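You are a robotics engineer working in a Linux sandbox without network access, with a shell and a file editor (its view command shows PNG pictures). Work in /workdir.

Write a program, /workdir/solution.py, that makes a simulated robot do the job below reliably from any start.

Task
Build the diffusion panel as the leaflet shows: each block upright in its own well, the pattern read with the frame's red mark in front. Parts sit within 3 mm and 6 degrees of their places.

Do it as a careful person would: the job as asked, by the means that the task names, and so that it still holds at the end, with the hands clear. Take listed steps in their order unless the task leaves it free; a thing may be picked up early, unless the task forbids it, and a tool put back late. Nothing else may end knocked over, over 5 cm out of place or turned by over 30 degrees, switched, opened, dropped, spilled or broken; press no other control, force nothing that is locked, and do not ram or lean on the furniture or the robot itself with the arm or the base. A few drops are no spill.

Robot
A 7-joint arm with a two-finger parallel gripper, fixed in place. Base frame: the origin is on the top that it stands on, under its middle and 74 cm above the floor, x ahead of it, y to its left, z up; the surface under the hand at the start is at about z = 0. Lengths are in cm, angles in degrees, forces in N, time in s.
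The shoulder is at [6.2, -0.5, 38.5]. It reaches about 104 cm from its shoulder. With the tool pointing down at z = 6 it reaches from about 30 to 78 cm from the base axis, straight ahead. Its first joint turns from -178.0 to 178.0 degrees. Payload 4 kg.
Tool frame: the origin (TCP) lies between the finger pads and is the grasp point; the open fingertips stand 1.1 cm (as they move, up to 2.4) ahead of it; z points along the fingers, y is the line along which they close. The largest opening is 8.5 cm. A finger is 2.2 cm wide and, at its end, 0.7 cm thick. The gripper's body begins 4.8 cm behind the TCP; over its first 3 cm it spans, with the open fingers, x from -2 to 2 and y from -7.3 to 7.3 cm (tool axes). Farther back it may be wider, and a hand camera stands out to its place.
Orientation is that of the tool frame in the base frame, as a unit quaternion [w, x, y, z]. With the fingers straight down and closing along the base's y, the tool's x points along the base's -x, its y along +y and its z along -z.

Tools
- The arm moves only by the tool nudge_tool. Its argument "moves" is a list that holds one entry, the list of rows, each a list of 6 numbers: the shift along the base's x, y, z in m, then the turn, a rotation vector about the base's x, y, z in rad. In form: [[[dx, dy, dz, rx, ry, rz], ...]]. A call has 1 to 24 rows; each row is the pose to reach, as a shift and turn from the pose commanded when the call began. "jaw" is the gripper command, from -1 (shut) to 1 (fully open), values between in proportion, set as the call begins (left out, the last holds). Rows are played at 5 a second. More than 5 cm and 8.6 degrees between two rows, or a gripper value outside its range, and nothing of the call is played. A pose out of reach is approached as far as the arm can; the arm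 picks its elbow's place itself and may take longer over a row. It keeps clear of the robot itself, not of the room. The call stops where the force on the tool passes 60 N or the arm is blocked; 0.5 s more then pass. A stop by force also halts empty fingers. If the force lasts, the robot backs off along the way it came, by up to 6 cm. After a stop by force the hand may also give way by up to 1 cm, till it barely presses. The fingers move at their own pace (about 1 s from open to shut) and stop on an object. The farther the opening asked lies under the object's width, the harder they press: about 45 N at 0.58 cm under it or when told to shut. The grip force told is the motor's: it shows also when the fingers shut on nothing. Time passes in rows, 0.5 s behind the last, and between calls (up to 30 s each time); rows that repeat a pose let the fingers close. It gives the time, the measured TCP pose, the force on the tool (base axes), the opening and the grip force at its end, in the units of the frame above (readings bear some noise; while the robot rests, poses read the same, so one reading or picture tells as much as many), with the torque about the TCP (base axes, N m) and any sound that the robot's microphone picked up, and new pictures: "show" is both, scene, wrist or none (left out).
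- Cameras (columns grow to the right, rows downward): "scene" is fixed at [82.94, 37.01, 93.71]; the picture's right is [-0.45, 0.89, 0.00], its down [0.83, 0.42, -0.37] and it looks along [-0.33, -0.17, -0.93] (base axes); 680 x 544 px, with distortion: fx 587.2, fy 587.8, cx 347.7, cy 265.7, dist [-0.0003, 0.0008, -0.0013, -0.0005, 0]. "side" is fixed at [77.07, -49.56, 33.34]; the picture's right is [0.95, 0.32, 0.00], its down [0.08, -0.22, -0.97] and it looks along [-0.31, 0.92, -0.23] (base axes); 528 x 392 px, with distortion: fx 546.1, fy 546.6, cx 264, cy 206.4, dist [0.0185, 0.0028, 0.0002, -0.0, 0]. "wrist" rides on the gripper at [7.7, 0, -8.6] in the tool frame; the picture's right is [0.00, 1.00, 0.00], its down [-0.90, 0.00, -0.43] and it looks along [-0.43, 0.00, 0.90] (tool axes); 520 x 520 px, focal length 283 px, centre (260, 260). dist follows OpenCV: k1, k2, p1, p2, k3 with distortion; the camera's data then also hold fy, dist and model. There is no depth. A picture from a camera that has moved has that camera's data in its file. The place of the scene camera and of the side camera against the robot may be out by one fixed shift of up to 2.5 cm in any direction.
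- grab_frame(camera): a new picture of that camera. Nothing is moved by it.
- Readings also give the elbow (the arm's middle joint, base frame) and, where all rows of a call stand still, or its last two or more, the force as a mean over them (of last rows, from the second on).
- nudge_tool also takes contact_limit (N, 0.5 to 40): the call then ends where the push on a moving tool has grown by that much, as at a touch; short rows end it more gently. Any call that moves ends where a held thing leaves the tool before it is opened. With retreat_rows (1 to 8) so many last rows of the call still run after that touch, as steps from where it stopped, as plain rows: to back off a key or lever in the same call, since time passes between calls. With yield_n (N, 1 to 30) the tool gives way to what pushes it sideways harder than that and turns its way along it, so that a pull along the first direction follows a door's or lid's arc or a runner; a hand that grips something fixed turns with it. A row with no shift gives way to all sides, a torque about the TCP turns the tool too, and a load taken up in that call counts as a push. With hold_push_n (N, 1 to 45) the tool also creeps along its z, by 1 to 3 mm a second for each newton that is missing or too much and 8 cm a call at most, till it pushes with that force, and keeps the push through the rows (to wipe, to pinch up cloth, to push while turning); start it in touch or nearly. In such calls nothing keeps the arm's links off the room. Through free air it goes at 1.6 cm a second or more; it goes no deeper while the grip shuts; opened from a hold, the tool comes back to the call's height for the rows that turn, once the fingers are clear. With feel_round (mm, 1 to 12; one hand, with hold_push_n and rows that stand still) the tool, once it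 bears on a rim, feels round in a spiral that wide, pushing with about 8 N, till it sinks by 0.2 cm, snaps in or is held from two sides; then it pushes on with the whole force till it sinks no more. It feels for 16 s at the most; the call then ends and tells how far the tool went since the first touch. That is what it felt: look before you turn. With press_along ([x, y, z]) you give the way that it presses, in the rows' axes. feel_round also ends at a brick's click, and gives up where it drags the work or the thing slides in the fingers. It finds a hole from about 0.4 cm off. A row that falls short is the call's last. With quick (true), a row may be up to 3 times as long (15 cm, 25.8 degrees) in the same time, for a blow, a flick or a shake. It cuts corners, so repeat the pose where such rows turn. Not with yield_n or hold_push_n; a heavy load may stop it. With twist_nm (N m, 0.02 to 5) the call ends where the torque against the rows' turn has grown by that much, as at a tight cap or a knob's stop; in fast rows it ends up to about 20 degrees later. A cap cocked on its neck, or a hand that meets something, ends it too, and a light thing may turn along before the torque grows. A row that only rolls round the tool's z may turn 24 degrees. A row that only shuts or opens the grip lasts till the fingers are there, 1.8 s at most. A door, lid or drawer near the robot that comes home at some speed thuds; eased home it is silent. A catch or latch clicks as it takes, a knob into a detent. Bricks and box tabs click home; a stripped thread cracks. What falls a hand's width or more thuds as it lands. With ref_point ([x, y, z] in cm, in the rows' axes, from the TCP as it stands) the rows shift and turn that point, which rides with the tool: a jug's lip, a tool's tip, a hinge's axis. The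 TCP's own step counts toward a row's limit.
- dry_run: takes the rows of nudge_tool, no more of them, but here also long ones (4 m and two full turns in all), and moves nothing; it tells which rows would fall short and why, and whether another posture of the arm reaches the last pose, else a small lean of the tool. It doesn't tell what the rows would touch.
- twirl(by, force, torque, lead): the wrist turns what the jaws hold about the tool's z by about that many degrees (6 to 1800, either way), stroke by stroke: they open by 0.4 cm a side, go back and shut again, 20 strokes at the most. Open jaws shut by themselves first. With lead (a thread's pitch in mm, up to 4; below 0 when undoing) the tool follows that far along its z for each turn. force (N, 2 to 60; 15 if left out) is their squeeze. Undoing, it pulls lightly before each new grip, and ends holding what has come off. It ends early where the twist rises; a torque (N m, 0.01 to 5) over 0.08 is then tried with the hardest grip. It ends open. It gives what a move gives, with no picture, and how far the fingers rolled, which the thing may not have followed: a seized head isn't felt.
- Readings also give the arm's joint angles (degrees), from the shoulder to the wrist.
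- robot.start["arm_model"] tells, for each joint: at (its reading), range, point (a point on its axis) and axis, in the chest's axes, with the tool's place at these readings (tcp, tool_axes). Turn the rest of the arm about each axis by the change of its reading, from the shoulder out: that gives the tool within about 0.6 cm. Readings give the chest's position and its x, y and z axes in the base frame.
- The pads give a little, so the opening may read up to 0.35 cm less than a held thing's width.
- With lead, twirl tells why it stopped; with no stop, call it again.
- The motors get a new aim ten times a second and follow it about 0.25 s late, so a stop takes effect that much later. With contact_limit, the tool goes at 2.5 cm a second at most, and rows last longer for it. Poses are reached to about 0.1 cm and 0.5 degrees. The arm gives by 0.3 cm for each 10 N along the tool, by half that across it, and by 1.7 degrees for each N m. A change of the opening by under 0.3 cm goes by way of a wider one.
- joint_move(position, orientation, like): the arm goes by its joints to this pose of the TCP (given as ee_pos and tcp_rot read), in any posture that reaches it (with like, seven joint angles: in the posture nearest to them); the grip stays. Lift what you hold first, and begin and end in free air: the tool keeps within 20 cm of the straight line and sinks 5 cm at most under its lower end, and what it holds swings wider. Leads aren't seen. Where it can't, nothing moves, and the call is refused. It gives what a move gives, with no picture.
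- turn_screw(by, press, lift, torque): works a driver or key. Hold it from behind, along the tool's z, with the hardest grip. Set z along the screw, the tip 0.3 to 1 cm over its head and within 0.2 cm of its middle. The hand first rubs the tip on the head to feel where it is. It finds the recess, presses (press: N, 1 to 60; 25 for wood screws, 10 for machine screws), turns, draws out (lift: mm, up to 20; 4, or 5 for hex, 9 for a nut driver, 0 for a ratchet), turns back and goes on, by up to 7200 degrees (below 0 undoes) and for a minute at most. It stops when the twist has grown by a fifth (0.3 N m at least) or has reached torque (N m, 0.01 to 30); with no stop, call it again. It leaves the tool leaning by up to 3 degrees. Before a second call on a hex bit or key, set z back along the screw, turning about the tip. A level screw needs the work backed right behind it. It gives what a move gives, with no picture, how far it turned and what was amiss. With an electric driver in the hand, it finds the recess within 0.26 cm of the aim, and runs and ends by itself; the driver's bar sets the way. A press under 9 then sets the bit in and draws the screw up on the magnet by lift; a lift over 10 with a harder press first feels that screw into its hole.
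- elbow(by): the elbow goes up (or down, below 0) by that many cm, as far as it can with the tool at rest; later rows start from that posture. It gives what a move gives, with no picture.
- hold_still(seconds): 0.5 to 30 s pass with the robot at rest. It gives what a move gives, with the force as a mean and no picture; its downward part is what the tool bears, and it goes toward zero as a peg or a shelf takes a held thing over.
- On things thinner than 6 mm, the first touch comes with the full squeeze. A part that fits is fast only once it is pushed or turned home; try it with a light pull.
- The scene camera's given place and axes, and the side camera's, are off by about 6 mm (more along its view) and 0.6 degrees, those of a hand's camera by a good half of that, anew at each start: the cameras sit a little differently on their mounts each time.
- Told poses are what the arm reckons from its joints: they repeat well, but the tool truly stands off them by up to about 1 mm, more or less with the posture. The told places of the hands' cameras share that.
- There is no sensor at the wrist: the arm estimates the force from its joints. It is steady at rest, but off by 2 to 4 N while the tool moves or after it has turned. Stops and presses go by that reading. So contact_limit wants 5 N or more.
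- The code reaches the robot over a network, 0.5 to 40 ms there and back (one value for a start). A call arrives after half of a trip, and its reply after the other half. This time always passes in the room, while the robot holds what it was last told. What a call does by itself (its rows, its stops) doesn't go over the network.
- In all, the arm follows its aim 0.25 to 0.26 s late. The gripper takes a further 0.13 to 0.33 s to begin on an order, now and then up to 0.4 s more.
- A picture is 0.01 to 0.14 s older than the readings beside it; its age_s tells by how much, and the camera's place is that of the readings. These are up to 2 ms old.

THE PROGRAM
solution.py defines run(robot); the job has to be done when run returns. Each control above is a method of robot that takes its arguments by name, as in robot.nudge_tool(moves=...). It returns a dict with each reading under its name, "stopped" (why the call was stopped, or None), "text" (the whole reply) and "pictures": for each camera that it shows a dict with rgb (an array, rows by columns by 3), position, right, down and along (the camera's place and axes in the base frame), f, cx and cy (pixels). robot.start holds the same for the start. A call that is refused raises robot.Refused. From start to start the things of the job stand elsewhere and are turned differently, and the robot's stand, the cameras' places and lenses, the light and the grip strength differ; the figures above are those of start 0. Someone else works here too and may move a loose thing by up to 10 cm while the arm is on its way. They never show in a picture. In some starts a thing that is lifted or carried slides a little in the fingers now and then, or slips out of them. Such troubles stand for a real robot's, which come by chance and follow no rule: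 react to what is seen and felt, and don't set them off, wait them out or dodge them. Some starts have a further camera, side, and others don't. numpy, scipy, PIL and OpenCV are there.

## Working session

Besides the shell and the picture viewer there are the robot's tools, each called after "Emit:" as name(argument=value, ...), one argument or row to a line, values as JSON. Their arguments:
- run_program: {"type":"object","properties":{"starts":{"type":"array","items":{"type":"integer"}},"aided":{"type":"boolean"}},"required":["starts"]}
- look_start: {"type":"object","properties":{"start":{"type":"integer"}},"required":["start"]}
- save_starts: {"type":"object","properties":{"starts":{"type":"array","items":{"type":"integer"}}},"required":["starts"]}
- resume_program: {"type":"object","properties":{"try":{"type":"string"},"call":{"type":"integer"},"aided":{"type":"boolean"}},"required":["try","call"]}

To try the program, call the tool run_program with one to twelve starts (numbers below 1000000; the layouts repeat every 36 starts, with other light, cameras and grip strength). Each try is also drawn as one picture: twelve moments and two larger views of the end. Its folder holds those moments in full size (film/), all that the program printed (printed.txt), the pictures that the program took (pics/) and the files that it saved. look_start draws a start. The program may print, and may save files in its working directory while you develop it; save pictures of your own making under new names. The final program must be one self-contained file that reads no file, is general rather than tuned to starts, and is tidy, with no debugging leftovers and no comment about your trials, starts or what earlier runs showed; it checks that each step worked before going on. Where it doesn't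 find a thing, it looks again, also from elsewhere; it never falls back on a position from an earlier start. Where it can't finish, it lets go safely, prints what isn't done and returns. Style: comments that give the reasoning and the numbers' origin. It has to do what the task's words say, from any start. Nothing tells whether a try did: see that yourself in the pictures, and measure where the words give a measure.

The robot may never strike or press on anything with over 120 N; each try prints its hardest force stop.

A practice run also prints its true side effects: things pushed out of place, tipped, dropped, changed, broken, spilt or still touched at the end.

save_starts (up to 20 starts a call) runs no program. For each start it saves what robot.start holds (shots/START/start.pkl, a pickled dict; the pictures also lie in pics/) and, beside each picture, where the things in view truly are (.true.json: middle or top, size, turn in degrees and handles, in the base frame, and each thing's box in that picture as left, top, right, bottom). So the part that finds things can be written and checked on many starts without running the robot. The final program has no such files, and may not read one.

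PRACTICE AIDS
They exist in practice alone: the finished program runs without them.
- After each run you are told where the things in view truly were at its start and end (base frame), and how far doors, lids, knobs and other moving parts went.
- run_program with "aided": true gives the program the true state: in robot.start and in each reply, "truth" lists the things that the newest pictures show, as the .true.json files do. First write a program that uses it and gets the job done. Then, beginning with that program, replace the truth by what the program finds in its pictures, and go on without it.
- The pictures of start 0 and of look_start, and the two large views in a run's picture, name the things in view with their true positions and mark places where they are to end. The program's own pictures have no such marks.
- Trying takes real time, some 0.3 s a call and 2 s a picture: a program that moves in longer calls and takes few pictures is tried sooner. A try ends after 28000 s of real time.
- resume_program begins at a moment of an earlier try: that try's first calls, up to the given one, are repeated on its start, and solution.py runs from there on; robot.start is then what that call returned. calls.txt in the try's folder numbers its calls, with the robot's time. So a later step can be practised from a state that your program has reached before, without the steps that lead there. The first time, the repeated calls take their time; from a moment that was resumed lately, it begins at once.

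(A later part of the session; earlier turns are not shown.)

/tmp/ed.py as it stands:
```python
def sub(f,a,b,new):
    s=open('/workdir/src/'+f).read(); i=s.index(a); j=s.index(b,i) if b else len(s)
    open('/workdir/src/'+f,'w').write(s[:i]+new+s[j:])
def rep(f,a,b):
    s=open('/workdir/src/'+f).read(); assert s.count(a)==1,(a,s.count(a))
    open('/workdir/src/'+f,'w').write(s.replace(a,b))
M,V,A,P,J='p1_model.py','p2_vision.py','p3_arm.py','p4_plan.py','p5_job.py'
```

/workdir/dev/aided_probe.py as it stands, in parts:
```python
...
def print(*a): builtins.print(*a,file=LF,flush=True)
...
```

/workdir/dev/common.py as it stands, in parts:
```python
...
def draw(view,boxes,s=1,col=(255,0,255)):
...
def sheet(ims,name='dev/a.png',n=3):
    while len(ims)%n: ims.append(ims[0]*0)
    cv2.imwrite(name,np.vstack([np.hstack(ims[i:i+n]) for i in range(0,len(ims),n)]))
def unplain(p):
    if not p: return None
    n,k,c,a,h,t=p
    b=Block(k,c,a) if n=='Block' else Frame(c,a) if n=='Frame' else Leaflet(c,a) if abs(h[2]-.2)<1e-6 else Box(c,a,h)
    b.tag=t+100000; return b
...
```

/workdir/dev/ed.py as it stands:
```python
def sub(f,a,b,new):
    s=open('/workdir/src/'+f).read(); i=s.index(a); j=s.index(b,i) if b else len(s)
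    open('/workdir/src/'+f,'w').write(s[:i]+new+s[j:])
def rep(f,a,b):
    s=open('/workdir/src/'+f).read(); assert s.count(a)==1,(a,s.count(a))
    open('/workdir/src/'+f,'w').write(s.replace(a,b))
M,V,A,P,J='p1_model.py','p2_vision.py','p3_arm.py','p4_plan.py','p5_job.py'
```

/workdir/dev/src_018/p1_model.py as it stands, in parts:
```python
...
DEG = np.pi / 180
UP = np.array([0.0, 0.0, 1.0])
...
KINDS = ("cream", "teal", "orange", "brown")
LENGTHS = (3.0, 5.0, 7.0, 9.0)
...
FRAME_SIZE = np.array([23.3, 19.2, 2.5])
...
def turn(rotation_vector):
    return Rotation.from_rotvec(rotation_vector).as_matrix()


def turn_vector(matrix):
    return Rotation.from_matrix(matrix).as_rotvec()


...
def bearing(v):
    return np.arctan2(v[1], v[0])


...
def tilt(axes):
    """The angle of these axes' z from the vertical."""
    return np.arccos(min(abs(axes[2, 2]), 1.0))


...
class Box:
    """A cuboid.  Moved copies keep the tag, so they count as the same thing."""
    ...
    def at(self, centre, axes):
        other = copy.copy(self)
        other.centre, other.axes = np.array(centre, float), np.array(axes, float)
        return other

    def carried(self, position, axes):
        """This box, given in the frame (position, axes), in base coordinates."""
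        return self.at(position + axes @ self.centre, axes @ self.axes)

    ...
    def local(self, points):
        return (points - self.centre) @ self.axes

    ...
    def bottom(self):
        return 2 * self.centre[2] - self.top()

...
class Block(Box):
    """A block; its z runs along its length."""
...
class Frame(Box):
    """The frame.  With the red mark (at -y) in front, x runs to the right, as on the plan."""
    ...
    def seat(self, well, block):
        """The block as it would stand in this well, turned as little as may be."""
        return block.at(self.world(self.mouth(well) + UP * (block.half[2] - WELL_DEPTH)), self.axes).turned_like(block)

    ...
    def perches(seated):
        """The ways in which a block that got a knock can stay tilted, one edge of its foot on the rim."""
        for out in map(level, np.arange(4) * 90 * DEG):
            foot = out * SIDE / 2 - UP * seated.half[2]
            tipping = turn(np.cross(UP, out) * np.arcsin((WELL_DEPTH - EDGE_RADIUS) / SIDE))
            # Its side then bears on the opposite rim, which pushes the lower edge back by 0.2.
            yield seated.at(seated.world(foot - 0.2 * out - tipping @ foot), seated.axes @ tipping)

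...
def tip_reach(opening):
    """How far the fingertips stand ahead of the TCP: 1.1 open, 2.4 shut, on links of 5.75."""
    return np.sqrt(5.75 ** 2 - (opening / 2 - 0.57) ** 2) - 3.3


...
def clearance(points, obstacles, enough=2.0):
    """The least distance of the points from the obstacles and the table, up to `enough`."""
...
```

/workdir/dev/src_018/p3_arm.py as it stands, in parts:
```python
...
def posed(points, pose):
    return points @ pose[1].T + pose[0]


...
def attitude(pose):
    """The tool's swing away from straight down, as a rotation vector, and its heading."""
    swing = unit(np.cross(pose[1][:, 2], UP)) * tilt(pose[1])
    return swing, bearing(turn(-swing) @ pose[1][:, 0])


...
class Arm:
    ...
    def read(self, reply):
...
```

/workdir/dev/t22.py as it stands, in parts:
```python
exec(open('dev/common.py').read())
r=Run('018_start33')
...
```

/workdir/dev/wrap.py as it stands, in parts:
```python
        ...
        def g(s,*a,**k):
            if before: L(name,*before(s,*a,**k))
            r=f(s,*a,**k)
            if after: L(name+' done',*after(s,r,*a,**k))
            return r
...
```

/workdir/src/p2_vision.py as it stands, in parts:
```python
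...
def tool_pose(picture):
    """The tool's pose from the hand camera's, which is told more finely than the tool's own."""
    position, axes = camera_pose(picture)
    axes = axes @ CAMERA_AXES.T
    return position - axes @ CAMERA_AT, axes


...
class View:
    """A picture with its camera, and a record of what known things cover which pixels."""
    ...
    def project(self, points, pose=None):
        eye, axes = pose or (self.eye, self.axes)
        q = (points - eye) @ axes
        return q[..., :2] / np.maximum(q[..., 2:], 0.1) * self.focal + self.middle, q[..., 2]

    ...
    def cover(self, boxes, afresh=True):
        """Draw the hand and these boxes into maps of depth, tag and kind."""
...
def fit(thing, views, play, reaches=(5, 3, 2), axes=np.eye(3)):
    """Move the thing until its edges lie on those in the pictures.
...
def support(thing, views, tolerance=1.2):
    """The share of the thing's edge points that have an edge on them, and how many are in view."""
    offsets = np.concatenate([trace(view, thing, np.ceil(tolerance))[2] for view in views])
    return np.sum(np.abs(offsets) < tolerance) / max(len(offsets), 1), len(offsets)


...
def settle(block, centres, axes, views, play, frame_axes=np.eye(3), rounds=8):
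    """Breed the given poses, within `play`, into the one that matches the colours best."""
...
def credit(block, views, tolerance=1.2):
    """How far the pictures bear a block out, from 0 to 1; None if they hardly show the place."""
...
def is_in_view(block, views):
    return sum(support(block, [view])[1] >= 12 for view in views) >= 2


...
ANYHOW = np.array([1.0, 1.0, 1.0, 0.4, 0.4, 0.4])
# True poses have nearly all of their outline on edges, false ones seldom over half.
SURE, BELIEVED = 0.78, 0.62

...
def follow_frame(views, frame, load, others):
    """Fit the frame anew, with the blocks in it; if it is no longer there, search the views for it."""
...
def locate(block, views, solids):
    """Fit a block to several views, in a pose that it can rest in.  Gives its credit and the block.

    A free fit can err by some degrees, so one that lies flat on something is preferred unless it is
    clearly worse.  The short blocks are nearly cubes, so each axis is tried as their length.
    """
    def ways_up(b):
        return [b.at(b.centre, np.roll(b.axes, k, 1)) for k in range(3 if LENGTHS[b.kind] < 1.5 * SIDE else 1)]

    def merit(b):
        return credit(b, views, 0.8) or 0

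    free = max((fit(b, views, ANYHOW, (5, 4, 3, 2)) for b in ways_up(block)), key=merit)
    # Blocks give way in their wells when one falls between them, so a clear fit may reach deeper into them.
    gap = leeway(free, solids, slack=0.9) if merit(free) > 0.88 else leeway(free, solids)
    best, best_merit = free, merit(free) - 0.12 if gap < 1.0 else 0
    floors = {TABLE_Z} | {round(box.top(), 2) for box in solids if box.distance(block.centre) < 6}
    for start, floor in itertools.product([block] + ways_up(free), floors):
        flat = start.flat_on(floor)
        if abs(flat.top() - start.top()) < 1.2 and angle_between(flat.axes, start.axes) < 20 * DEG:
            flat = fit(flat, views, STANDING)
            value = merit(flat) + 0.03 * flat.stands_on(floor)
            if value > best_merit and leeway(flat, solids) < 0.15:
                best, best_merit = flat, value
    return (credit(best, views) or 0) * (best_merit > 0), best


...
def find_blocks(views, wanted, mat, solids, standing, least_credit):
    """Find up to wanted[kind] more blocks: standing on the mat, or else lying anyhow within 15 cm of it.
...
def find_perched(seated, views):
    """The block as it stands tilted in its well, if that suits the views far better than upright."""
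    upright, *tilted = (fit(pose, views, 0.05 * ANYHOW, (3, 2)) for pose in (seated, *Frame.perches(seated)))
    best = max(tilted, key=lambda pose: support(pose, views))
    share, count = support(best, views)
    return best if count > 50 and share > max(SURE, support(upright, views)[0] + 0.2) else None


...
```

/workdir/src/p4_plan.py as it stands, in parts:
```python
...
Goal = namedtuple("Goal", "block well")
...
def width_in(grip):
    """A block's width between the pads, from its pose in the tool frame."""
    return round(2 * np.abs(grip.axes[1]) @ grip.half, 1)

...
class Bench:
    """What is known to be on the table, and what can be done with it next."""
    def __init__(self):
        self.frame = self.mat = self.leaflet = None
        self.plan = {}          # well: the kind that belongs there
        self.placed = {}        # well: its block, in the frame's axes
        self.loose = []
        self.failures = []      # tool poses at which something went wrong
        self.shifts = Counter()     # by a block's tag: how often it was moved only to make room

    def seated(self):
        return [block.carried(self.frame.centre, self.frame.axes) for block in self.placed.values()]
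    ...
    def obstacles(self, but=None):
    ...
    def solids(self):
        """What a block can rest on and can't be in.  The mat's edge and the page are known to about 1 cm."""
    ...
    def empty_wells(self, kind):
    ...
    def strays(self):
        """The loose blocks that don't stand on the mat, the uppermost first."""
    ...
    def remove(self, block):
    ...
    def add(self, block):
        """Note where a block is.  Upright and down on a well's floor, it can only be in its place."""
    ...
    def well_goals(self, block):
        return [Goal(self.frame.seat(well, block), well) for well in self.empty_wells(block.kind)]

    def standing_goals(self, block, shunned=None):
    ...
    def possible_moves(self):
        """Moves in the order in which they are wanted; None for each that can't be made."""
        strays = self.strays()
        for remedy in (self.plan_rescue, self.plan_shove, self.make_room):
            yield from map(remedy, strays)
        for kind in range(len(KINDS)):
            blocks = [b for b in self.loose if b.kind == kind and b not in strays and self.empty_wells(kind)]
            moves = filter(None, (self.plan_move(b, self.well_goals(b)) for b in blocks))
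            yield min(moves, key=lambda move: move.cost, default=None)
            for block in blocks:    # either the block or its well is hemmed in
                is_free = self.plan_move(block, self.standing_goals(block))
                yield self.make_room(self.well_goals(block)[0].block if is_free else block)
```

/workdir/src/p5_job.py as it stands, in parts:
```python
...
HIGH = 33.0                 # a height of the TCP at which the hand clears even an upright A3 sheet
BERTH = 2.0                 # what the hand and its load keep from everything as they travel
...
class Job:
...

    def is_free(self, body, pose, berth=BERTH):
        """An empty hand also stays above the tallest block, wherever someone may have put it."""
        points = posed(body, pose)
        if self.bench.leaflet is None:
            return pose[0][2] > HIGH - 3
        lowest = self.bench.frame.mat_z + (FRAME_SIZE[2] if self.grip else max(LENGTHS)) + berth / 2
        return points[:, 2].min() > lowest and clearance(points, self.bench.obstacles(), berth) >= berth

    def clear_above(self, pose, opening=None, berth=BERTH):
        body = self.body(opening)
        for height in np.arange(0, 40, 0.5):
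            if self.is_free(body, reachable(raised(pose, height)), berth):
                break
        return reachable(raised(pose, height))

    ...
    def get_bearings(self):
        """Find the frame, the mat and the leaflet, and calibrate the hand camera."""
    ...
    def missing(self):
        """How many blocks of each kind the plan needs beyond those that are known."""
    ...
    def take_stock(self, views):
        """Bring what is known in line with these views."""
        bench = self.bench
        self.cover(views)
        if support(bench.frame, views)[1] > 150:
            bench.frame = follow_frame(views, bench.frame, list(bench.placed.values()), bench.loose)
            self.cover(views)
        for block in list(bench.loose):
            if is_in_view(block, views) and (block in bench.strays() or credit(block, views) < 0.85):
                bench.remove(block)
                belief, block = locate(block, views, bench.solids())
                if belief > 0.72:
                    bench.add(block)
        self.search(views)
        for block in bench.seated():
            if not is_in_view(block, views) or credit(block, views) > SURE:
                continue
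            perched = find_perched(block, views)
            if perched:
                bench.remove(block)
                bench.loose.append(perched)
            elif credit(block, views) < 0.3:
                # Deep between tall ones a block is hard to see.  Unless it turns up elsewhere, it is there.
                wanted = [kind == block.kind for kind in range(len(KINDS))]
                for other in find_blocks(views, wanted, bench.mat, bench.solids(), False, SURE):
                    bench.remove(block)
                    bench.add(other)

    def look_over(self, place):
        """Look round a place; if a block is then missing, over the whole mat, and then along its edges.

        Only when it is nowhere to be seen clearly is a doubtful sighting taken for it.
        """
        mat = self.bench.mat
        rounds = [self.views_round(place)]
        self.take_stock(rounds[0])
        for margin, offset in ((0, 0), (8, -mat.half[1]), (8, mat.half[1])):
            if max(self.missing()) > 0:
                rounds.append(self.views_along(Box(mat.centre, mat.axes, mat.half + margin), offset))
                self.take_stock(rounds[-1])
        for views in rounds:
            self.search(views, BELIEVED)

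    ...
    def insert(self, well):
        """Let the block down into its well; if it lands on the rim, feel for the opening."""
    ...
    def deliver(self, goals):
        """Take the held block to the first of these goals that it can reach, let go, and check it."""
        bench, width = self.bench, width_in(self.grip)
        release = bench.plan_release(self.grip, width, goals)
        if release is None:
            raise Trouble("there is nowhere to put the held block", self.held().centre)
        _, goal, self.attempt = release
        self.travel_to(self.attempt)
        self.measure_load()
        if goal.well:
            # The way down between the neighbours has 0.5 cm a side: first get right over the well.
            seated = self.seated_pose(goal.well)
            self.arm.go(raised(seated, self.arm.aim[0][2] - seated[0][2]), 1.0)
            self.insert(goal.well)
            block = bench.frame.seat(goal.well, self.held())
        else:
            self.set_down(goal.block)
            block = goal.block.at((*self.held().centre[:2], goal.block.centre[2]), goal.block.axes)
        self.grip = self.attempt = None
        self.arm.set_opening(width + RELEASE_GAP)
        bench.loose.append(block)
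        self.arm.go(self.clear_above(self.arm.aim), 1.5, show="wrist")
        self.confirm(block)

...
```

View /workdir/dev/a.png

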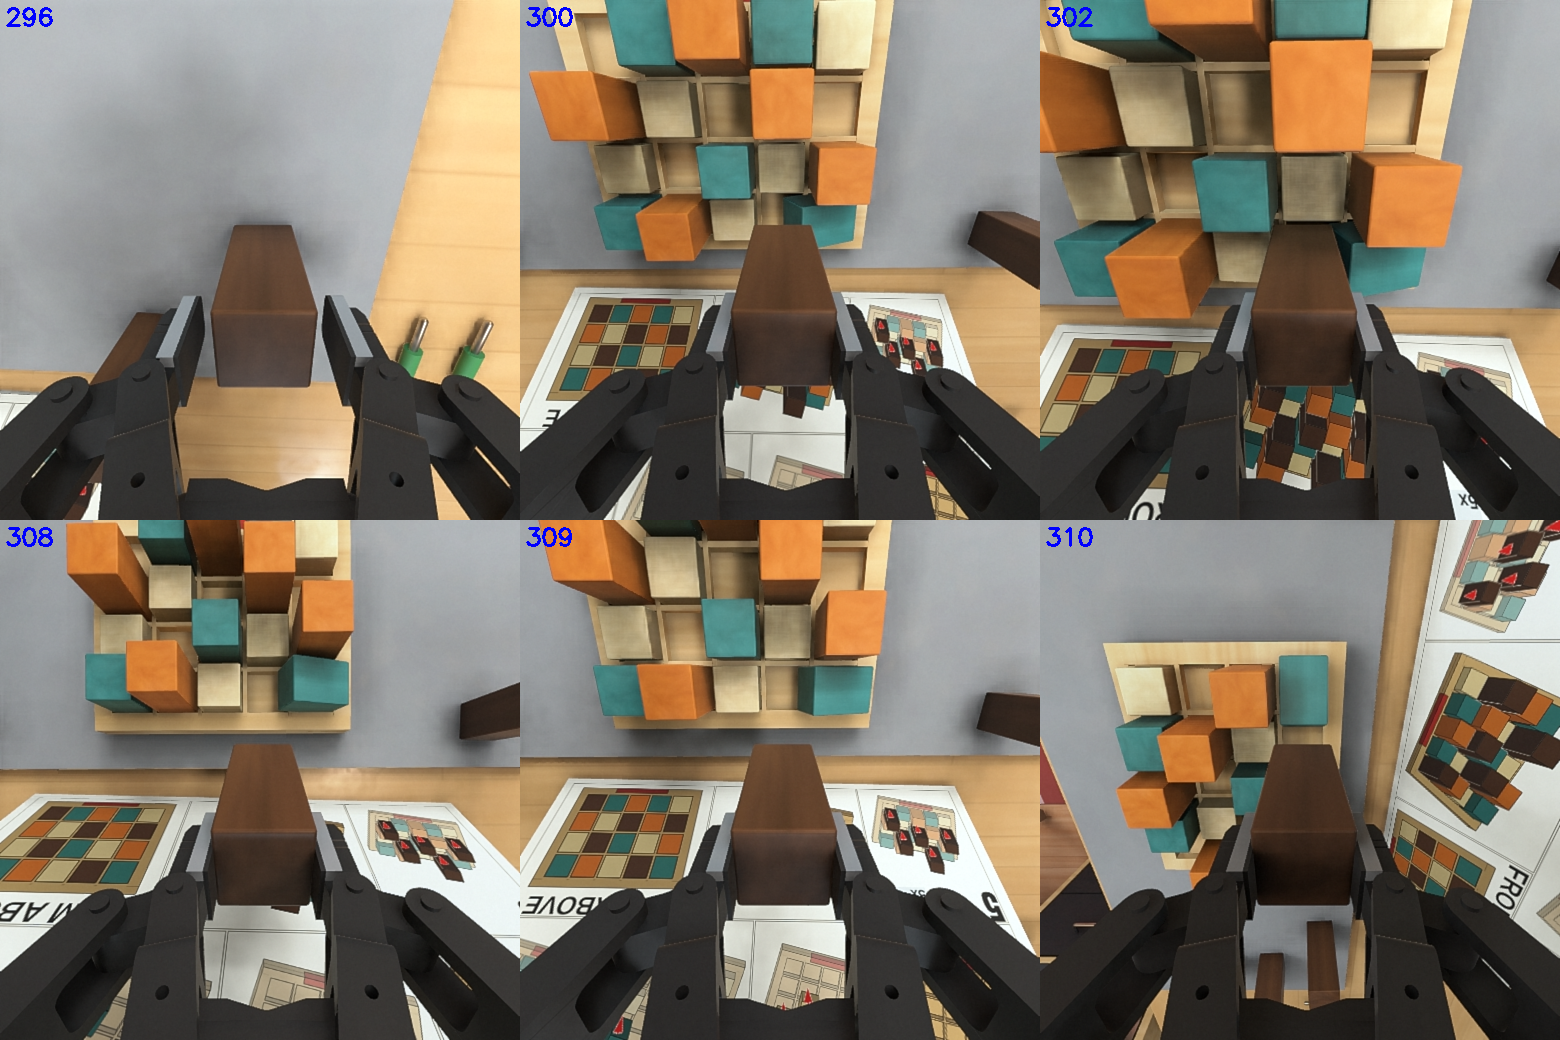

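```bash
cd /workdir; cat >> dev/common.py <<'E'
class Bare:
    """a run without log: only its pictures"""
    def __init__(s,name):
        s.dir=glob.glob(f'/workdir/runs/{name}')[0]; s.ids=sorted(int(f.split('/')[-1].split('_')[0]) for f in glob.glob(s.dir+'/pics/*_wrist.json'))
    def pic(s,n,k='wrist'): return dict(json.load(open(f'{s.dir}/pics/{n:03d}_{k}.json')),rgb=cv2.imread(f'{s.dir}/pics/{n:03d}_{k}.png')[:,:,::-1])
    def job(s):
        j=Job.__new__(Job); j.mount,j.cast,j.grip,j.doubts,j.attempt=np.zeros(6),(0,0),None,Counter(),None
        class A:
            opening=8.5; k=0; pose=tool_pose(s.pic(s.ids[0]))
            def picture(a,c='wrist'): return s.pic(s.ids[a.k],c)
        j.arm=A()
        def travel(*a,**k): j.arm.k+=1
        j.travel=travel; j.get_bearings(); return j
E
cat > dev/t23.py <<'E'
exec(open('dev/common.py').read())
r=Bare('020_start1008'); j=r.job(); b=j.bench; print(b.frame.centre,j.missing())
b.loose=[x for x in b.loose if x.kind==3 and x.centre[1]>-3]
for w,k in b.plan.items():
    if k<3: b.add(b.frame.seat(w,Block(k,[0,0,0],np.eye(3))))
vs=[View(r.pic(n),3.6,j.mount,j.cast) for n in range(305,310)]
for v in vs: v.hand.append(Box([0,0,4.1],np.eye(3),[2.1,2.1,4.8]).carried(*v.tool))
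j.cover(vs); b.frame=follow_frame(vs,b.frame,list(b.placed.values()),b.loose); j.cover(vs); print(b.frame.centre,bearing(b.frame.axes[:,0])/DEG)
print({w:round(credit(s,vs),2) for w,s in zip(b.placed,b.seated())})
s=b.seated()[0]
for pose in (s,*Frame.perches(s)):
    f=fit(pose,vs,0.05*ANYHOW,(3,2)); g=fit(pose,vs,ANYHOW,(5,4,3,2)); print(support(f,vs),support(g,vs),s.local(g.centre),g.lean/DEG,s.local(pose.centre),pose.lean/DEG)
ims=[]
for n in r.ids:
    if 130<n<300:
        v=View(r.pic(n),3.6,j.mount,j.cast); u,d=v.project(s.centre)
        if 50<u[0]<470 and 50<u[1]<330:
            im=draw(v,[s],2); u=(u*2).astype(int); im=im[u[1]-100:u[1]+100,u[0]-100:u[0]+100].copy(); cv2.putText(im,str(n),(5,20),0,.7,(255,0,0),2); ims.append(im)
sheet(ims[::max(1,len(ims)//24)][:32],n=8)
E
python3 dev/t23.py
```

```text
[46.83 26.98  2.15] [0, 0, 0, 0]
[46.83 26.98  2.15] 90.04084999325269Traceback (most recent call last):
  File "/workdir/dev/t23.py", line 9, in <module>
    print({w:round(credit(s,vs),2) for w,s in zip(b.placed,b.seated())})
             ~~~~~^^^^^^^^^^^^^^^^
TypeError: type NoneType doesn't define __round__ method
```

View /workdir/dev/a.png

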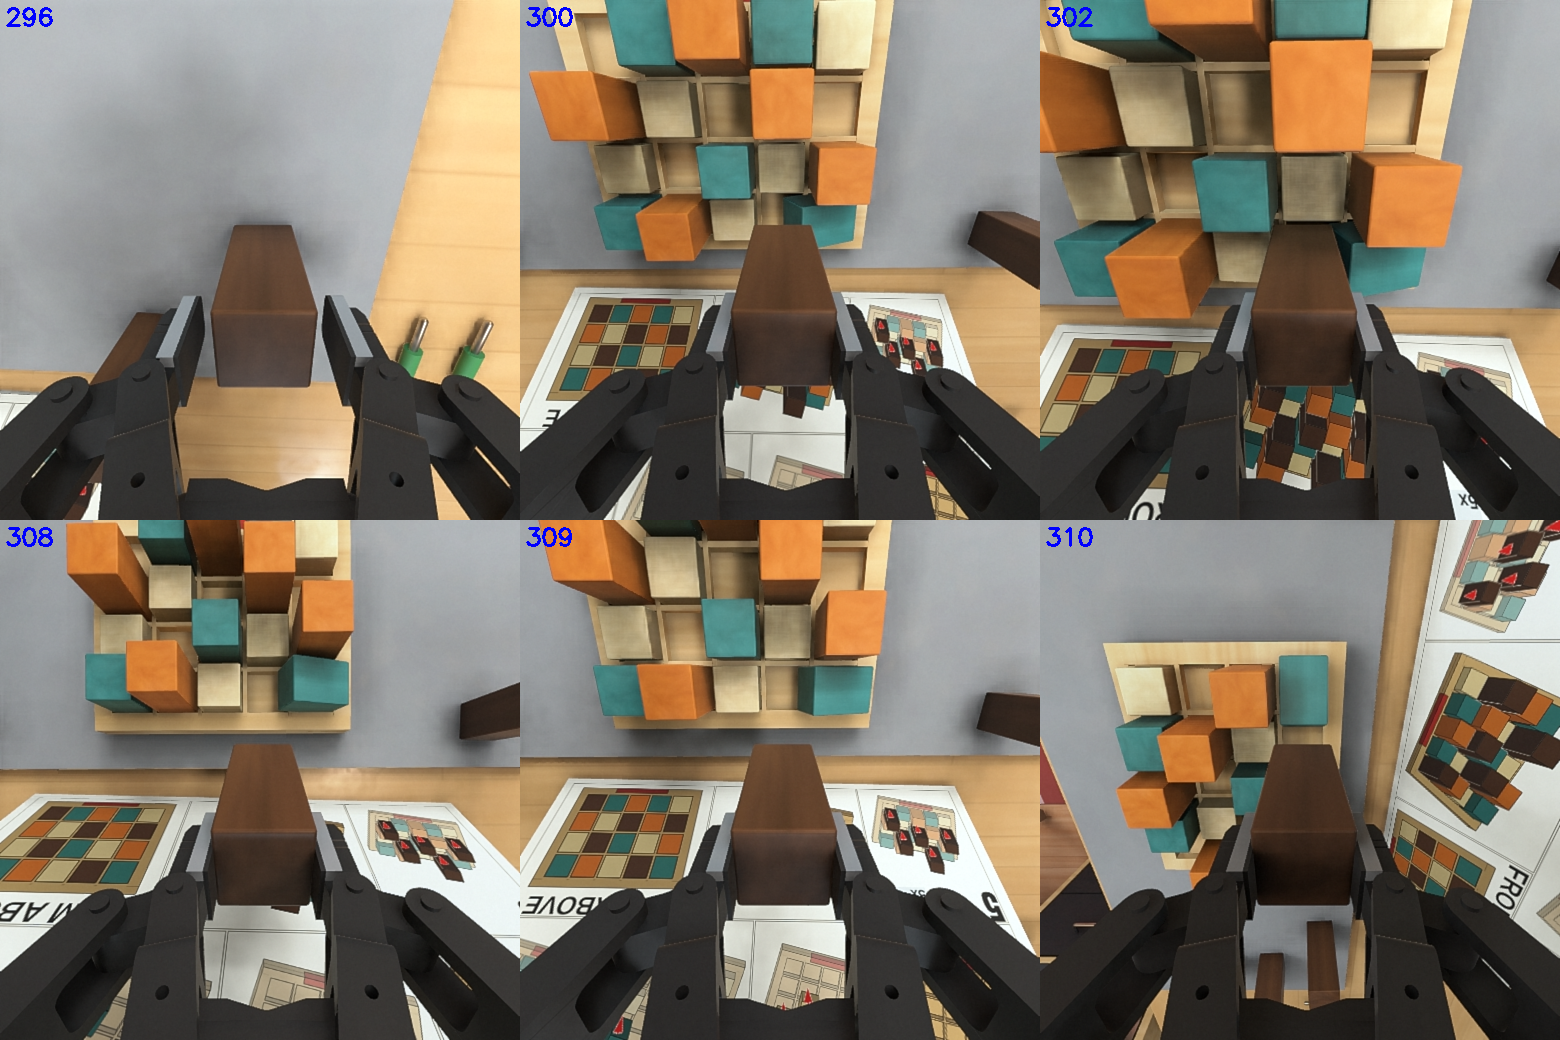

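```bash
cd /workdir; sed -i 's/round(credit(s,vs),2)/round(float(credit(s,vs) or -1),2)/' dev/t23.py; python3 dev/t23.py
```

```text
[46.83 26.98  2.15] [0, 0, 0, 0]
[46.83 26.98  2.15] 90.04084999325269
{(0, 0): 0.34, (0, 2): 0.87, (0, 3): 0.81, (0, 4): 0.94, (1, 0): 0.91, (1, 1): 0.9, (1, 2): 0.93, (1, 4): 0.92, (2, 1): 0.95, (2, 3): 0.78, (2, 4): 0.96, (3, 0): 0.55, (3, 1): -1.0, (3, 2): 0.84, (3, 3): 0.61}
(np.float64(0.4495798319327731), 238) (np.float64(0.5868544600938967), 213) [-0.22  0.09 -0.1 ] 9.063490339471135 [0. 0. 0.] 1.4787793334710982e-06
(np.float64(0.36199095022624433), 221) (np.float64(0.4525862068965517), 232) [0.2  0.02 0.97] 19.94939578165824 [ 0.46 -0.    0.36] 13.98492927368372
(np.float64(0.3893805309734513), 226) (np.float64(0.46863468634686345), 271) [-0.21  0.17  0.1 ] 19.530979615715207 [-0.    0.46  0.36] 13.98492927368372
(np.float64(0.48507462686567165), 268) (np.float64(0.5617977528089888), 267) [-0.26 -0.11  0.52] 7.400522400626394 [-0.46  0.    0.36] 13.98492927368372
(np.float64(0.5), 266) (np.float64(0.4448669201520912), 263) [-0.03 -0.52  0.36] 10.57968749171129 [ 0.   -0.46  0.36] 13.98492927368372
```

View /workdir/dev/a.png

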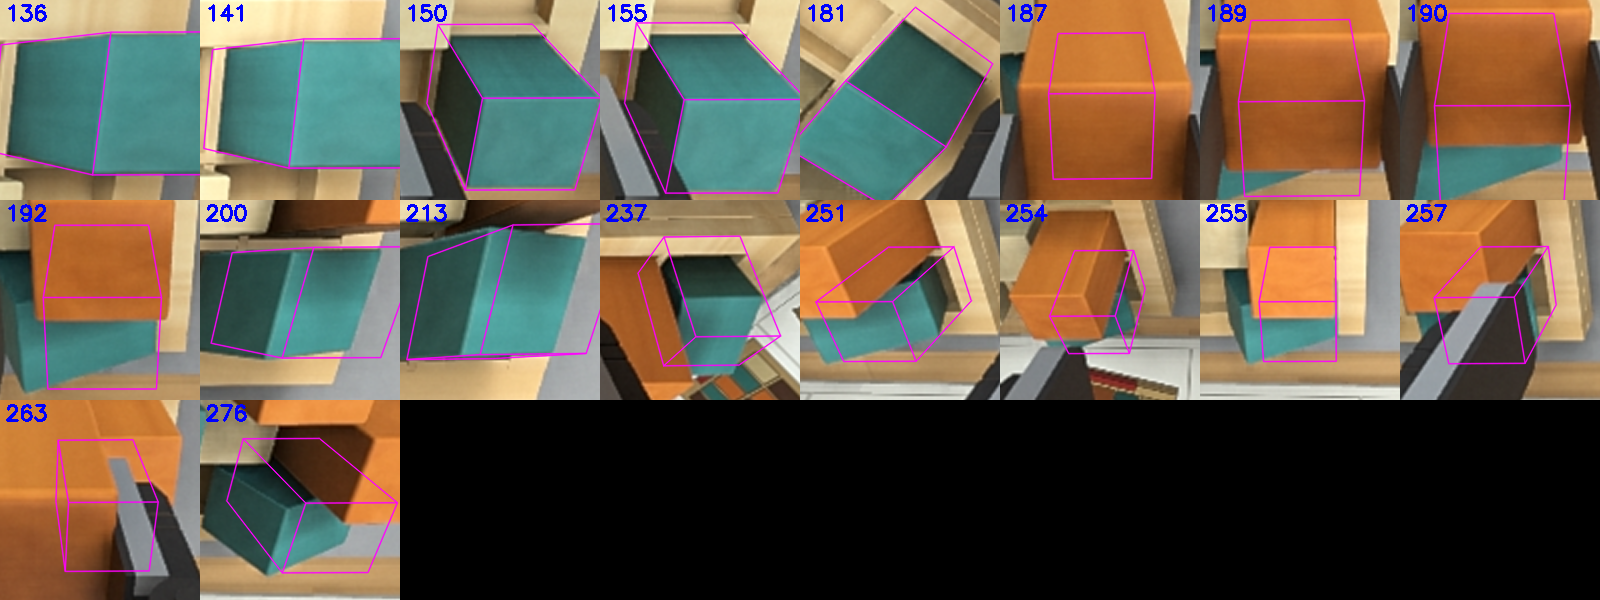

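```bash
cd /workdir; python3 - <<'E'
exec(open('dev/common.py').read())
r=Bare('020_start1008'); ims=[]
for n in r.ids:
    if 179<=n<=192:
        p,a=tool_pose(r.pic(n)); print(n,p,round(tilt(a)/DEG,1),round(attitude((p,a))[1]/DEG,1))
        im=r.pic(n)['rgb'][:,:,::-1].copy(); cv2.putText(im,str(n),(5,25),0,.8,(255,0,0),2); ims.append((n,im))
sheet([im for n,im in ims if 181<=n<=190][:6])
E
sed -n 172,192p runs/020_start1008/calls.txt | tr '\n' ';'
```

```text
180 [40.72 31.07 14.02] 0.1 -89.8
181 [36.73  8.5  13.56] 0.1 -45.6
182 [36.68  8.5  10.66] 0.1 -45.1
183 [36.72  8.53  7.45] 0.1 -45.1
187 [44.72 18.78 15.94] 0.2 -0.2
189 [44.69 18.8  12.65] 0.2 -0.2
190 [44.68 18.78 11.36] 0.1 0.3
192 [44.71 18.79 13.82] 0.2 0.2
172 428.0 s nudge_tool;173 429.6 s nudge_tool;174 431.7 s nudge_tool;175 433.3 s nudge_tool;176 435.1 s nudge_tool;177 436.8 s nudge_tool;178 438.6 s nudge_tool;179 440.4 s nudge_tool;180 442.1 s nudge_tool;181 443.7 s nudge_tool;182 467.6 s nudge_tool;183 470.9 s nudge_tool;184 472.7 s nudge_tool;185 474.9 s nudge_tool;186 476.6 s nudge_tool;187 478.4 s nudge_tool;188 483.1 s nudge_tool;189 485.2 s nudge_tool;190 486.2 s nudge_tool;191 487.8 s nudge_tool;192 489.1 s nudge_tool;
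```

View /workdir/dev/a.png

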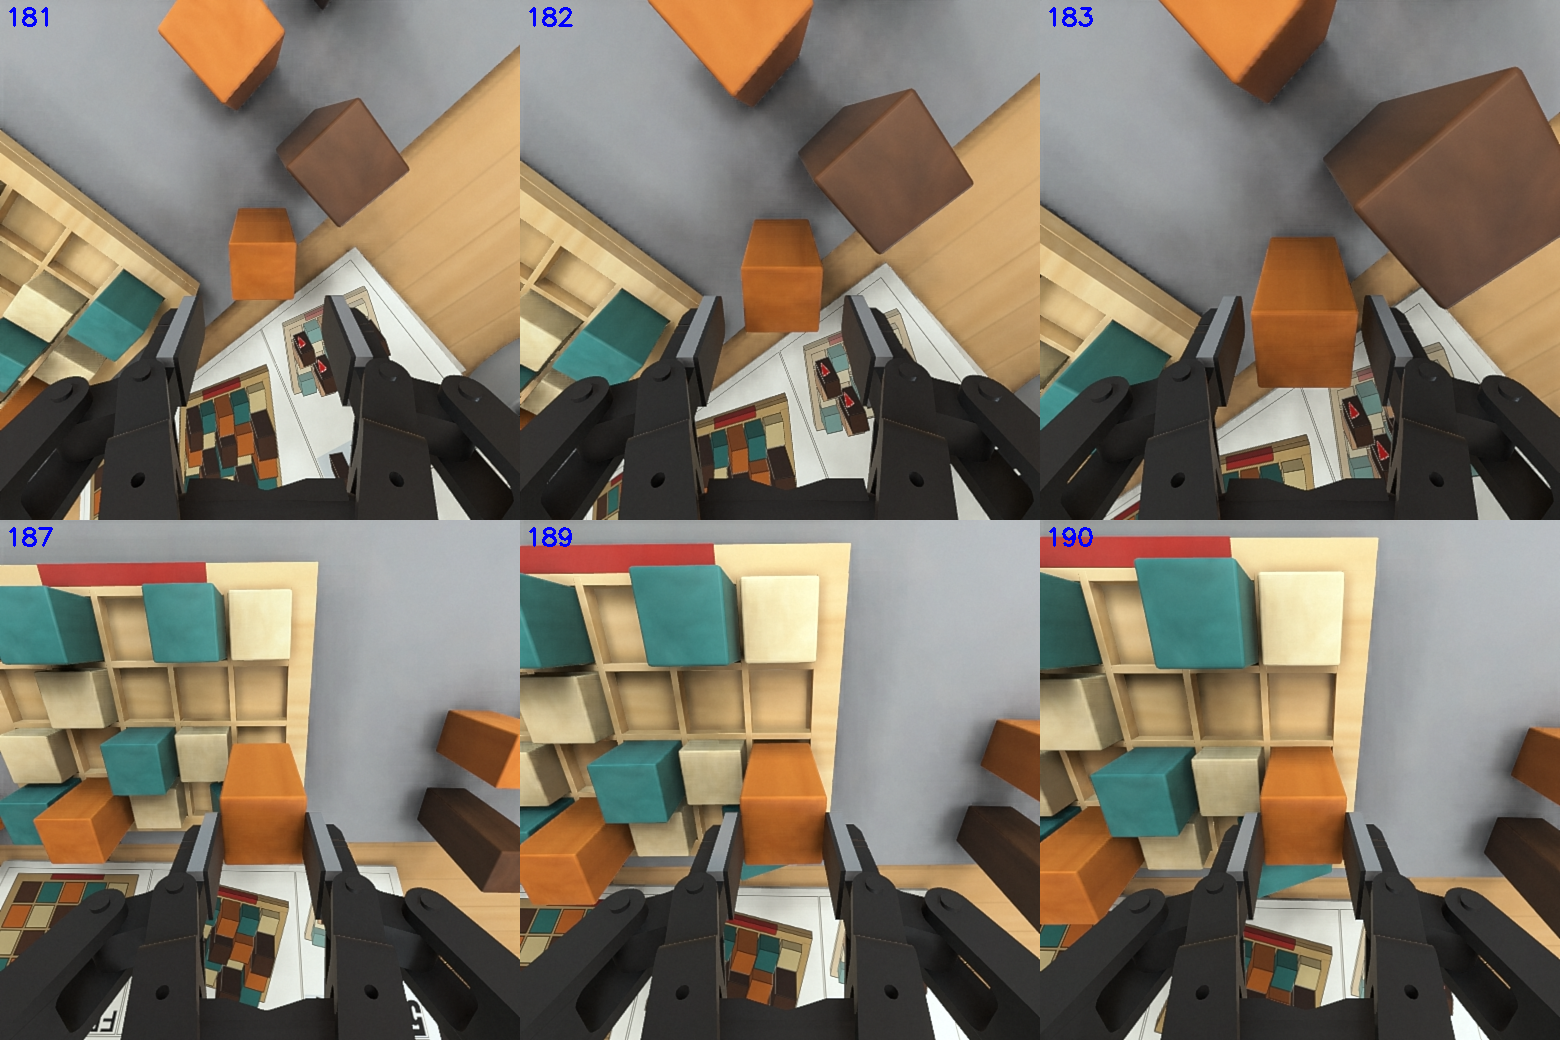

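```bash
cd /workdir; cat > dev/t24.py <<'E'
exec(open('dev/common.py').read())
import os
r=Bare('020_start1008')
if not os.path.exists('dev/j1008.pkl'):
    j=r.job(); b=j.bench
    b.loose=[x for x in b.loose if x.kind==3 and x.centre[1]>-3]
    for w,k in b.plan.items():
        if k<3: b.add(b.frame.seat(w,Block(k,[0,0,0],np.eye(3))))
    def plain(b): return b and (type(b).__name__,b.kind,b.centre,b.axes,b.half,b.tag)
    pickle.dump(dict(mount=j.mount,cast=j.cast,grip=None,frame=plain(b.frame),mat=plain(b.mat),leaflet=plain(b.leaflet),plan=b.plan,placed={w:plain(x) for w,x in b.placed.items()},loose=[plain(x) for x in b.loose],failures=[]),open('dev/j1008.pkl','wb'))
st=pickle.load(open('dev/j1008.pkl','rb'))
j=Job.__new__(Job); j.bench=b=Bench(); j.mount,j.cast,j.grip=st['mount'],st['cast'],None
b.frame,b.mat,b.leaflet=map(unplain,(st['frame'],st['mat'],st['leaflet'])); b.plan=st['plan']
b.placed={w:unplain(x) for w,x in st['placed'].items()}; b.loose=[unplain(x) for x in st['loose']]
def views(a):
    vs=[View(r.pic(n),3.6,j.mount,j.cast) for n in range(a,a+5)]
    for v in vs: v.hand.append(Box([0,0,4.1],np.eye(3),[2.1,2.1,4.8]).carried(*v.tool))
    j.cover(vs); b.frame=follow_frame(vs,b.frame,list(b.placed.values()),b.loose); j.cover(vs); return vs
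if __name__=='__main__':
  for a in (305,316,338):
    vs=views(a); s=b.seated()[0]
    for seed in range(3):
        rng=np.random.default_rng(seed); t=time.time()
        g=settle(s,s.centre+UP*.5+rng.normal(size=(1200,3))*.6,turn(rng.normal(size=(1200,3))*.25)@s.axes,vs,.4*ANYHOW,rounds=12)
        f=fit(g,vs,ANYHOW,(5,4,3,2)); print(a,support(g,vs),support(f,vs),s.local(f.centre),turn_vector(s.axes.T@f.axes)/DEG,round(time.time()-t,2))
E
python3 dev/t24.py
```

```text
305 (np.float64(0.6619718309859155), 213) (np.float64(0.6619718309859155), 213) [-0.26 -0.02 -0.86] [19.88  5.74  0.99] 0.41
305 (np.float64(0.5023923444976076), 209) (np.float64(0.6745283018867925), 212) [-0.26 -0.06 -0.91] [18.63  5.59  0.93] 0.31
305 (np.float64(0.42857142857142855), 182) (np.float64(0.6713615023474179), 213) [-0.25 -0.01 -0.86] [20.35  5.2   1.22] 0.29
316 (np.float64(0.5561497326203209), 187) (np.float64(0.6869158878504673), 214) [-0.23 -0.01 -0.84] [20.27  5.7   1.15] 0.45
316 (np.float64(0.589622641509434), 212) (np.float64(0.6839622641509434), 212) [-0.21 -0.03 -0.85] [19.82  4.9   1.14] 0.34
316 (np.float64(0.583732057416268), 209) (np.float64(0.660377358490566), 212) [-0.23 -0.03 -0.86] [19.77  5.76  0.62] 0.3
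338 (np.float64(0.6243386243386243), 189) (np.float64(0.6962616822429907), 214) [-0.25 -0.02 -0.87] [20.88  5.67  0.68] 0.39
338 (np.float64(0.6886792452830188), 212) (np.float64(0.7264150943396226), 212) [-0.24 -0.08 -0.93] [19.02  5.34  0.95] 0.24
338 (np.float64(0.5990566037735849), 212) (np.float64(0.6886792452830188), 212) [-0.25 -0.03 -0.88] [20.45  5.63  0.79] 0.21
```

```bash
cd /workdir; cat > dev/t25.py <<'E'
__name__='x'; exec(open('dev/t24.py').read())
vs=views(305); s=b.seated()[0]; rng=np.random.default_rng(0); out=[]
for k in range(150):
    g=s.at(s.centre+rng.normal(size=3)*.4,turn(rng.normal(size=3)*[.3,.3,.1])@s.axes); g=g.at(g.centre+UP*(s.bottom()-g.bottom()),g.axes)
    f=fit(g,vs,ANYHOW,(8,5,4,3,2)); out.append((support(f,vs),f))
out.sort(key=lambda o:-o[0][0])
for sp,f in out[:8]: print(sp,s.local(f.centre),turn_vector(s.axes.T@f.axes)/DEG,f.bottom())
f=out[0][1]
def crop(v,bx):
    im=draw(v,bx,3); u=np.clip((v.project(s.centre)[0]*3).astype(int),170,1390); return im[u[1]-150:u[1]+150,u[0]-170:u[0]+170]
sheet([crop(v,[]) for v in vs]+[crop(v,[f]) for v in vs],n=5)
E
python3 dev/t25.py
```

```text
(np.float64(0.9886363636363636), 264) [-0.04  0.33 -0.08] [-73.52  -0.47  -0.3 ] 2.361936800092769
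(np.float64(0.7761194029850746), 201) [-0.05  1.21 -0.56] [16.64  0.06 -0.21] 1.4246365238959395
(np.float64(0.775), 200) [-0.04  1.21 -0.56] [16.55  0.03 -0.23] 1.4276636215556486
(np.float64(0.7300380228136882), 263) [-0.07  0.35 -0.01] [38.05  0.82 -0.6 ] 1.7836627655779083
(np.float64(0.7201492537313433), 268) [-0.09  0.35 -0.01] [38.37  1.78 -0.51] 1.7563452225844447
(np.float64(0.7201492537313433), 268) [-0.1   0.35 -0.02] [38.31  1.9  -0.33] 1.7467789919777434
(np.float64(0.6856060606060606), 264) [-0.23  0.35  0.11] [36.45 -7.93  1.73] 1.7067391961880034
(np.float64(0.6592920353982301), 226) [-0.23 -0.45 -1.1 ] [4.25 4.37 3.21] 1.0448807319627438
```

View /workdir/dev/a.png

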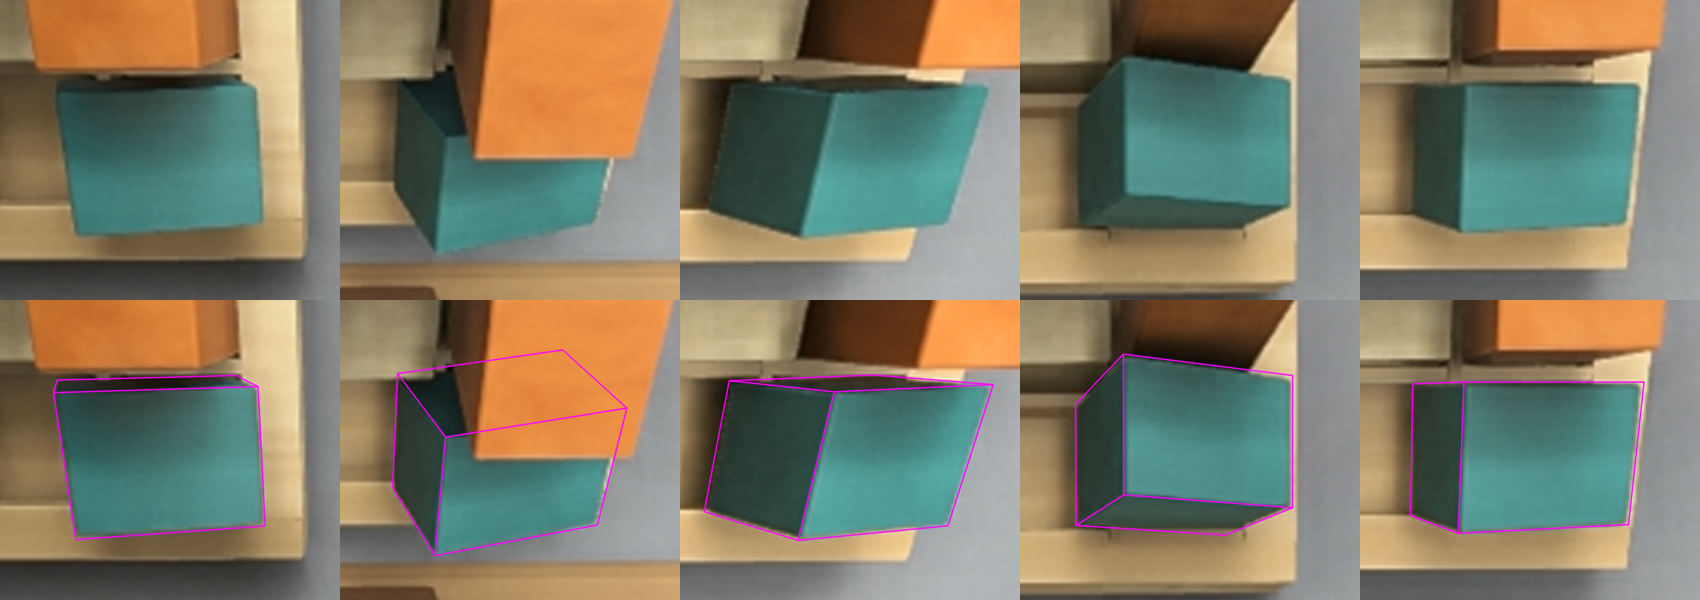

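```bash
cd /workdir; python3 - <<'E'
exec(open('dev/ed.py').read())
sub(J,'    def is_free(','    def clear_above(','''    def is_free(self, body, pose, berth=BERTH):
        """An empty hand also stays above the tallest block, wherever someone may have put it."""
        if self.bench.leaflet is None:
            return pose[0][2] > HIGH - 3
        points = posed(body, pose)
        if self.grip:       # a load can slide down to the pads' tips, and must keep half the berth even then
            points -= UP * max(tip_reach(width_in(self.grip)) - self.grip.bottom() - berth / 2, 0)
        lowest = self.bench.frame.mat_z + (FRAME_SIZE[2] if self.grip else max(LENGTHS)) + berth / 2
        return points[:, 2].min() > lowest and clearance(points, self.bench.obstacles(), berth) >= berth

''')
sub(J,'''        for block in bench.seated():
            if not is_in_view''','    def look_over(','''        for block in bench.seated():
            if is_in_view(block, views) and credit(block, views) < SURE:
                self.check_seated(block, views)

    def check_seated(self, block, views):
        """A knock may have tilted a block in its well, or thrown it out.

        Deep between tall ones a block is hard to see, so unless it clearly shows in another pose, it is there.
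        """
        bench, belief, found = self.bench, credit(block, views), find_perched(block, views)
        bench.remove(block)
        if not found and belief < BELIEVED:
            self.cover(views)
            wanted = [kind == block.kind for kind in range(len(KINDS))]
            found = next(iter(find_blocks(views, wanted, bench.mat, bench.solids(), False, CERTAIN)), None)
        bench.add(found or block)
        self.cover(views)

''')
rep(V,'SURE, BELIEVED = 0.78, 0.62','CERTAIN, SURE, BELIEVED = 0.86, 0.78, 0.62')
rep(V,'if merit(free) > 0.88 else','if merit(free) > CERTAIN else')
rep(J,'or credit(block, views) < 0.85):','or credit(block, views) < CERTAIN):')
rep(P,'''        self.shifts = Counter()     # by a block's tag: how often it was moved only to make room
''','''        self.shifts = Counter()     # by a block's tag: how often it was moved only to make room
        self.misses = Counter()     # by well: how often in a row a block hasn't gone in
''')
rep(P,'''        return [Goal(self.frame.seat(well, block), well) for well in self.empty_wells(block.kind)]
''','''        """A well that didn't take a block is left for last, and in the end alone rather than forced."""
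        wells = sorted(self.empty_wells(block.kind), key=lambda well: self.misses[well])
        return [Goal(self.frame.seat(well, block), well) for well in wells if self.misses[well] < 6]
''')
rep(P,'b not in strays and self.empty_wells(kind)]','b not in strays and self.well_goals(b)]')
rep(J,'''            self.insert(goal.well)
''','''            bench.misses[goal.well] += 1
            self.insert(goal.well)
            bench.misses[goal.well] = 0
''')
E
cat > dev/t26.py <<'E'
__name__='x'; exec(open('dev/t24.py').read())
p0=dict(b.placed); l0=list(b.loose); j.grip=Block(3,[0,0,4.1],np.eye(3))
for a in (305,316,338):
    b.placed=dict(p0); b.loose=list(l0); vs=views(a); t=time.time(); j.take_stock(vs); print(a,j.missing(),len(b.placed),[(s.kind,s.centre,s.lean/DEG) for s in b.strays()],time.time()-t)
m=next(filter(None,b.possible_moves())); print(m.block.kind,m.block.centre,m.cost,tilt(m.pose[1])/DEG,m.goal.block.lean/DEG)
E
python3 dev/t26.py
```

```text
305 [0, 0, 0, 0] 14 [(1, array([40.65, 19.1 ,  4.81]), np.float64(73.48812924870596))] 5.142222881317139
316 [0, 0, 0, 0] 14 [(1, array([40.68, 19.04,  4.81]), np.float64(73.44139480850473))] 4.29053807258606
338 [0, 0, 0, 0] 14 [(1, array([40.69, 18.98,  4.8 ]), np.float64(72.5107014923269))] 5.227513551712036
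1 [40.69 18.98  4.8 ] 3.8403355653506956 22.94579558523677 89.99999999999999
```

```bash
cd /workdir; cat > dev/t27.py <<'E'
exec(open('dev/common.py').read())
for name in sys.argv[1:]:
    name=name.split('/')[-1]
    try:
        r=Bare(name); j=r.job(); b=j.bench; b.loose=[]
    except Exception as e: print(name,'skip',repr(e)); continue
    for w,k in b.plan.items(): b.add(b.frame.seat(w,Block(k,[0,0,0],np.eye(3))))
    vs=[View(r.pic(n),8.5,j.mount,j.cast) for n in r.ids[-5:]]
    t=time.time(); j.take_stock(vs); cr=sorted(round(float(credit(s,vs) or 0),2) for s in b.seated())
    print(name,len(b.placed),[(s.kind,s.centre,s.lean/DEG) for s in b.loose],cr[:5],round(time.time()-t),flush=True)
E
ls -d runs/020_* runs/014_* runs/018_* | grep -v -e 1008 -e 018_start33 | OMP_NUM_THREADS=1 timeout 570 xargs -P2 -n4 python3 dev/t27.py
```

```text
014_start18 20 [] [0.0, 0.53, 0.61, 0.81, 0.81] 4
014_start23 20 [] [0.0, 0.66, 0.76, 0.83, 0.85] 2
014_start19 20 [] [0.0, 0.12, 0.22, 0.59, 0.8] 4
014_start24 20 [] [0.0, 0.36, 0.53, 0.62, 0.69] 6
014_start20 20 [] [0.0, 0.38, 0.83, 0.84, 0.85] 3
014_start26 20 [] [0.24, 0.78, 0.84, 0.86, 0.87] 3
014_start22 20 [] [0.19, 0.77, 0.82, 0.85, 0.85] 2
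014_start27 20 [] [0.0, 0.28, 0.32, 0.34, 0.75] 7
014_start29 20 [] [0.0, 0.6, 0.66, 0.78, 0.84] 5
018_start37 20 [] [0.0, 0.56, 0.63, 0.81, 0.83] 4
014_start30 20 [] [0.2, 0.65, 0.75, 0.8, 0.8] 4
018_start38 20 [] [0.0, 0.36, 0.53, 0.68, 0.81] 5
014_start31 20 [] [0.0, 0.56, 0.78, 0.8, 0.81] 4
018_start43 20 [] [0.27, 0.81, 0.82, 0.82, 0.84] 3
014_start32 20 [] [0.0, 0.4, 0.44, 0.67, 0.84] 4
018_start48 20 [] [0.0, 0.17, 0.44, 0.71, 0.83] 5
020_start1001 20 [] [0.09, 0.68, 0.76, 0.77, 0.77] 4
018_start51 20 [] [0.0, 0.33, 0.47, 0.82, 0.83] 4
018_start53 20 [] [0.24, 0.43, 0.83, 0.85, 0.86] 3
018_start61 20 [] [0.0, 0.3, 0.67, 0.74, 0.81] 3
020_start1002 20 [] [0.0, 0.37, 0.48, 0.58, 0.63] 16
020_start1000 20 [] [0.2, 0.52, 0.54, 0.66, 0.68] 5
020_start1003 20 [] [0.0, 0.33, 0.46, 0.82, 0.82] 5
020_start1005 20 [] [0.14, 0.74, 0.74, 0.79, 0.84] 3
020_start1004 20 [] [0.0, 0.1, 0.6, 0.64, 0.76] 5
020_start1006 20 [] [0.0, 0.31, 0.46, 0.7, 0.72] 5
020_start1010 20 [] [0.07, 0.63, 0.71, 0.75, 0.78] 3
020_start1007 20 [] [0.0, 0.4, 0.56, 0.81, 0.82] 7
020_start1011 20 [] [0.0, 0.45, 0.56, 0.59, 0.74] 10
020_start1009 20 [] [0.0, 0.22, 0.63, 0.7, 0.72] 3
```

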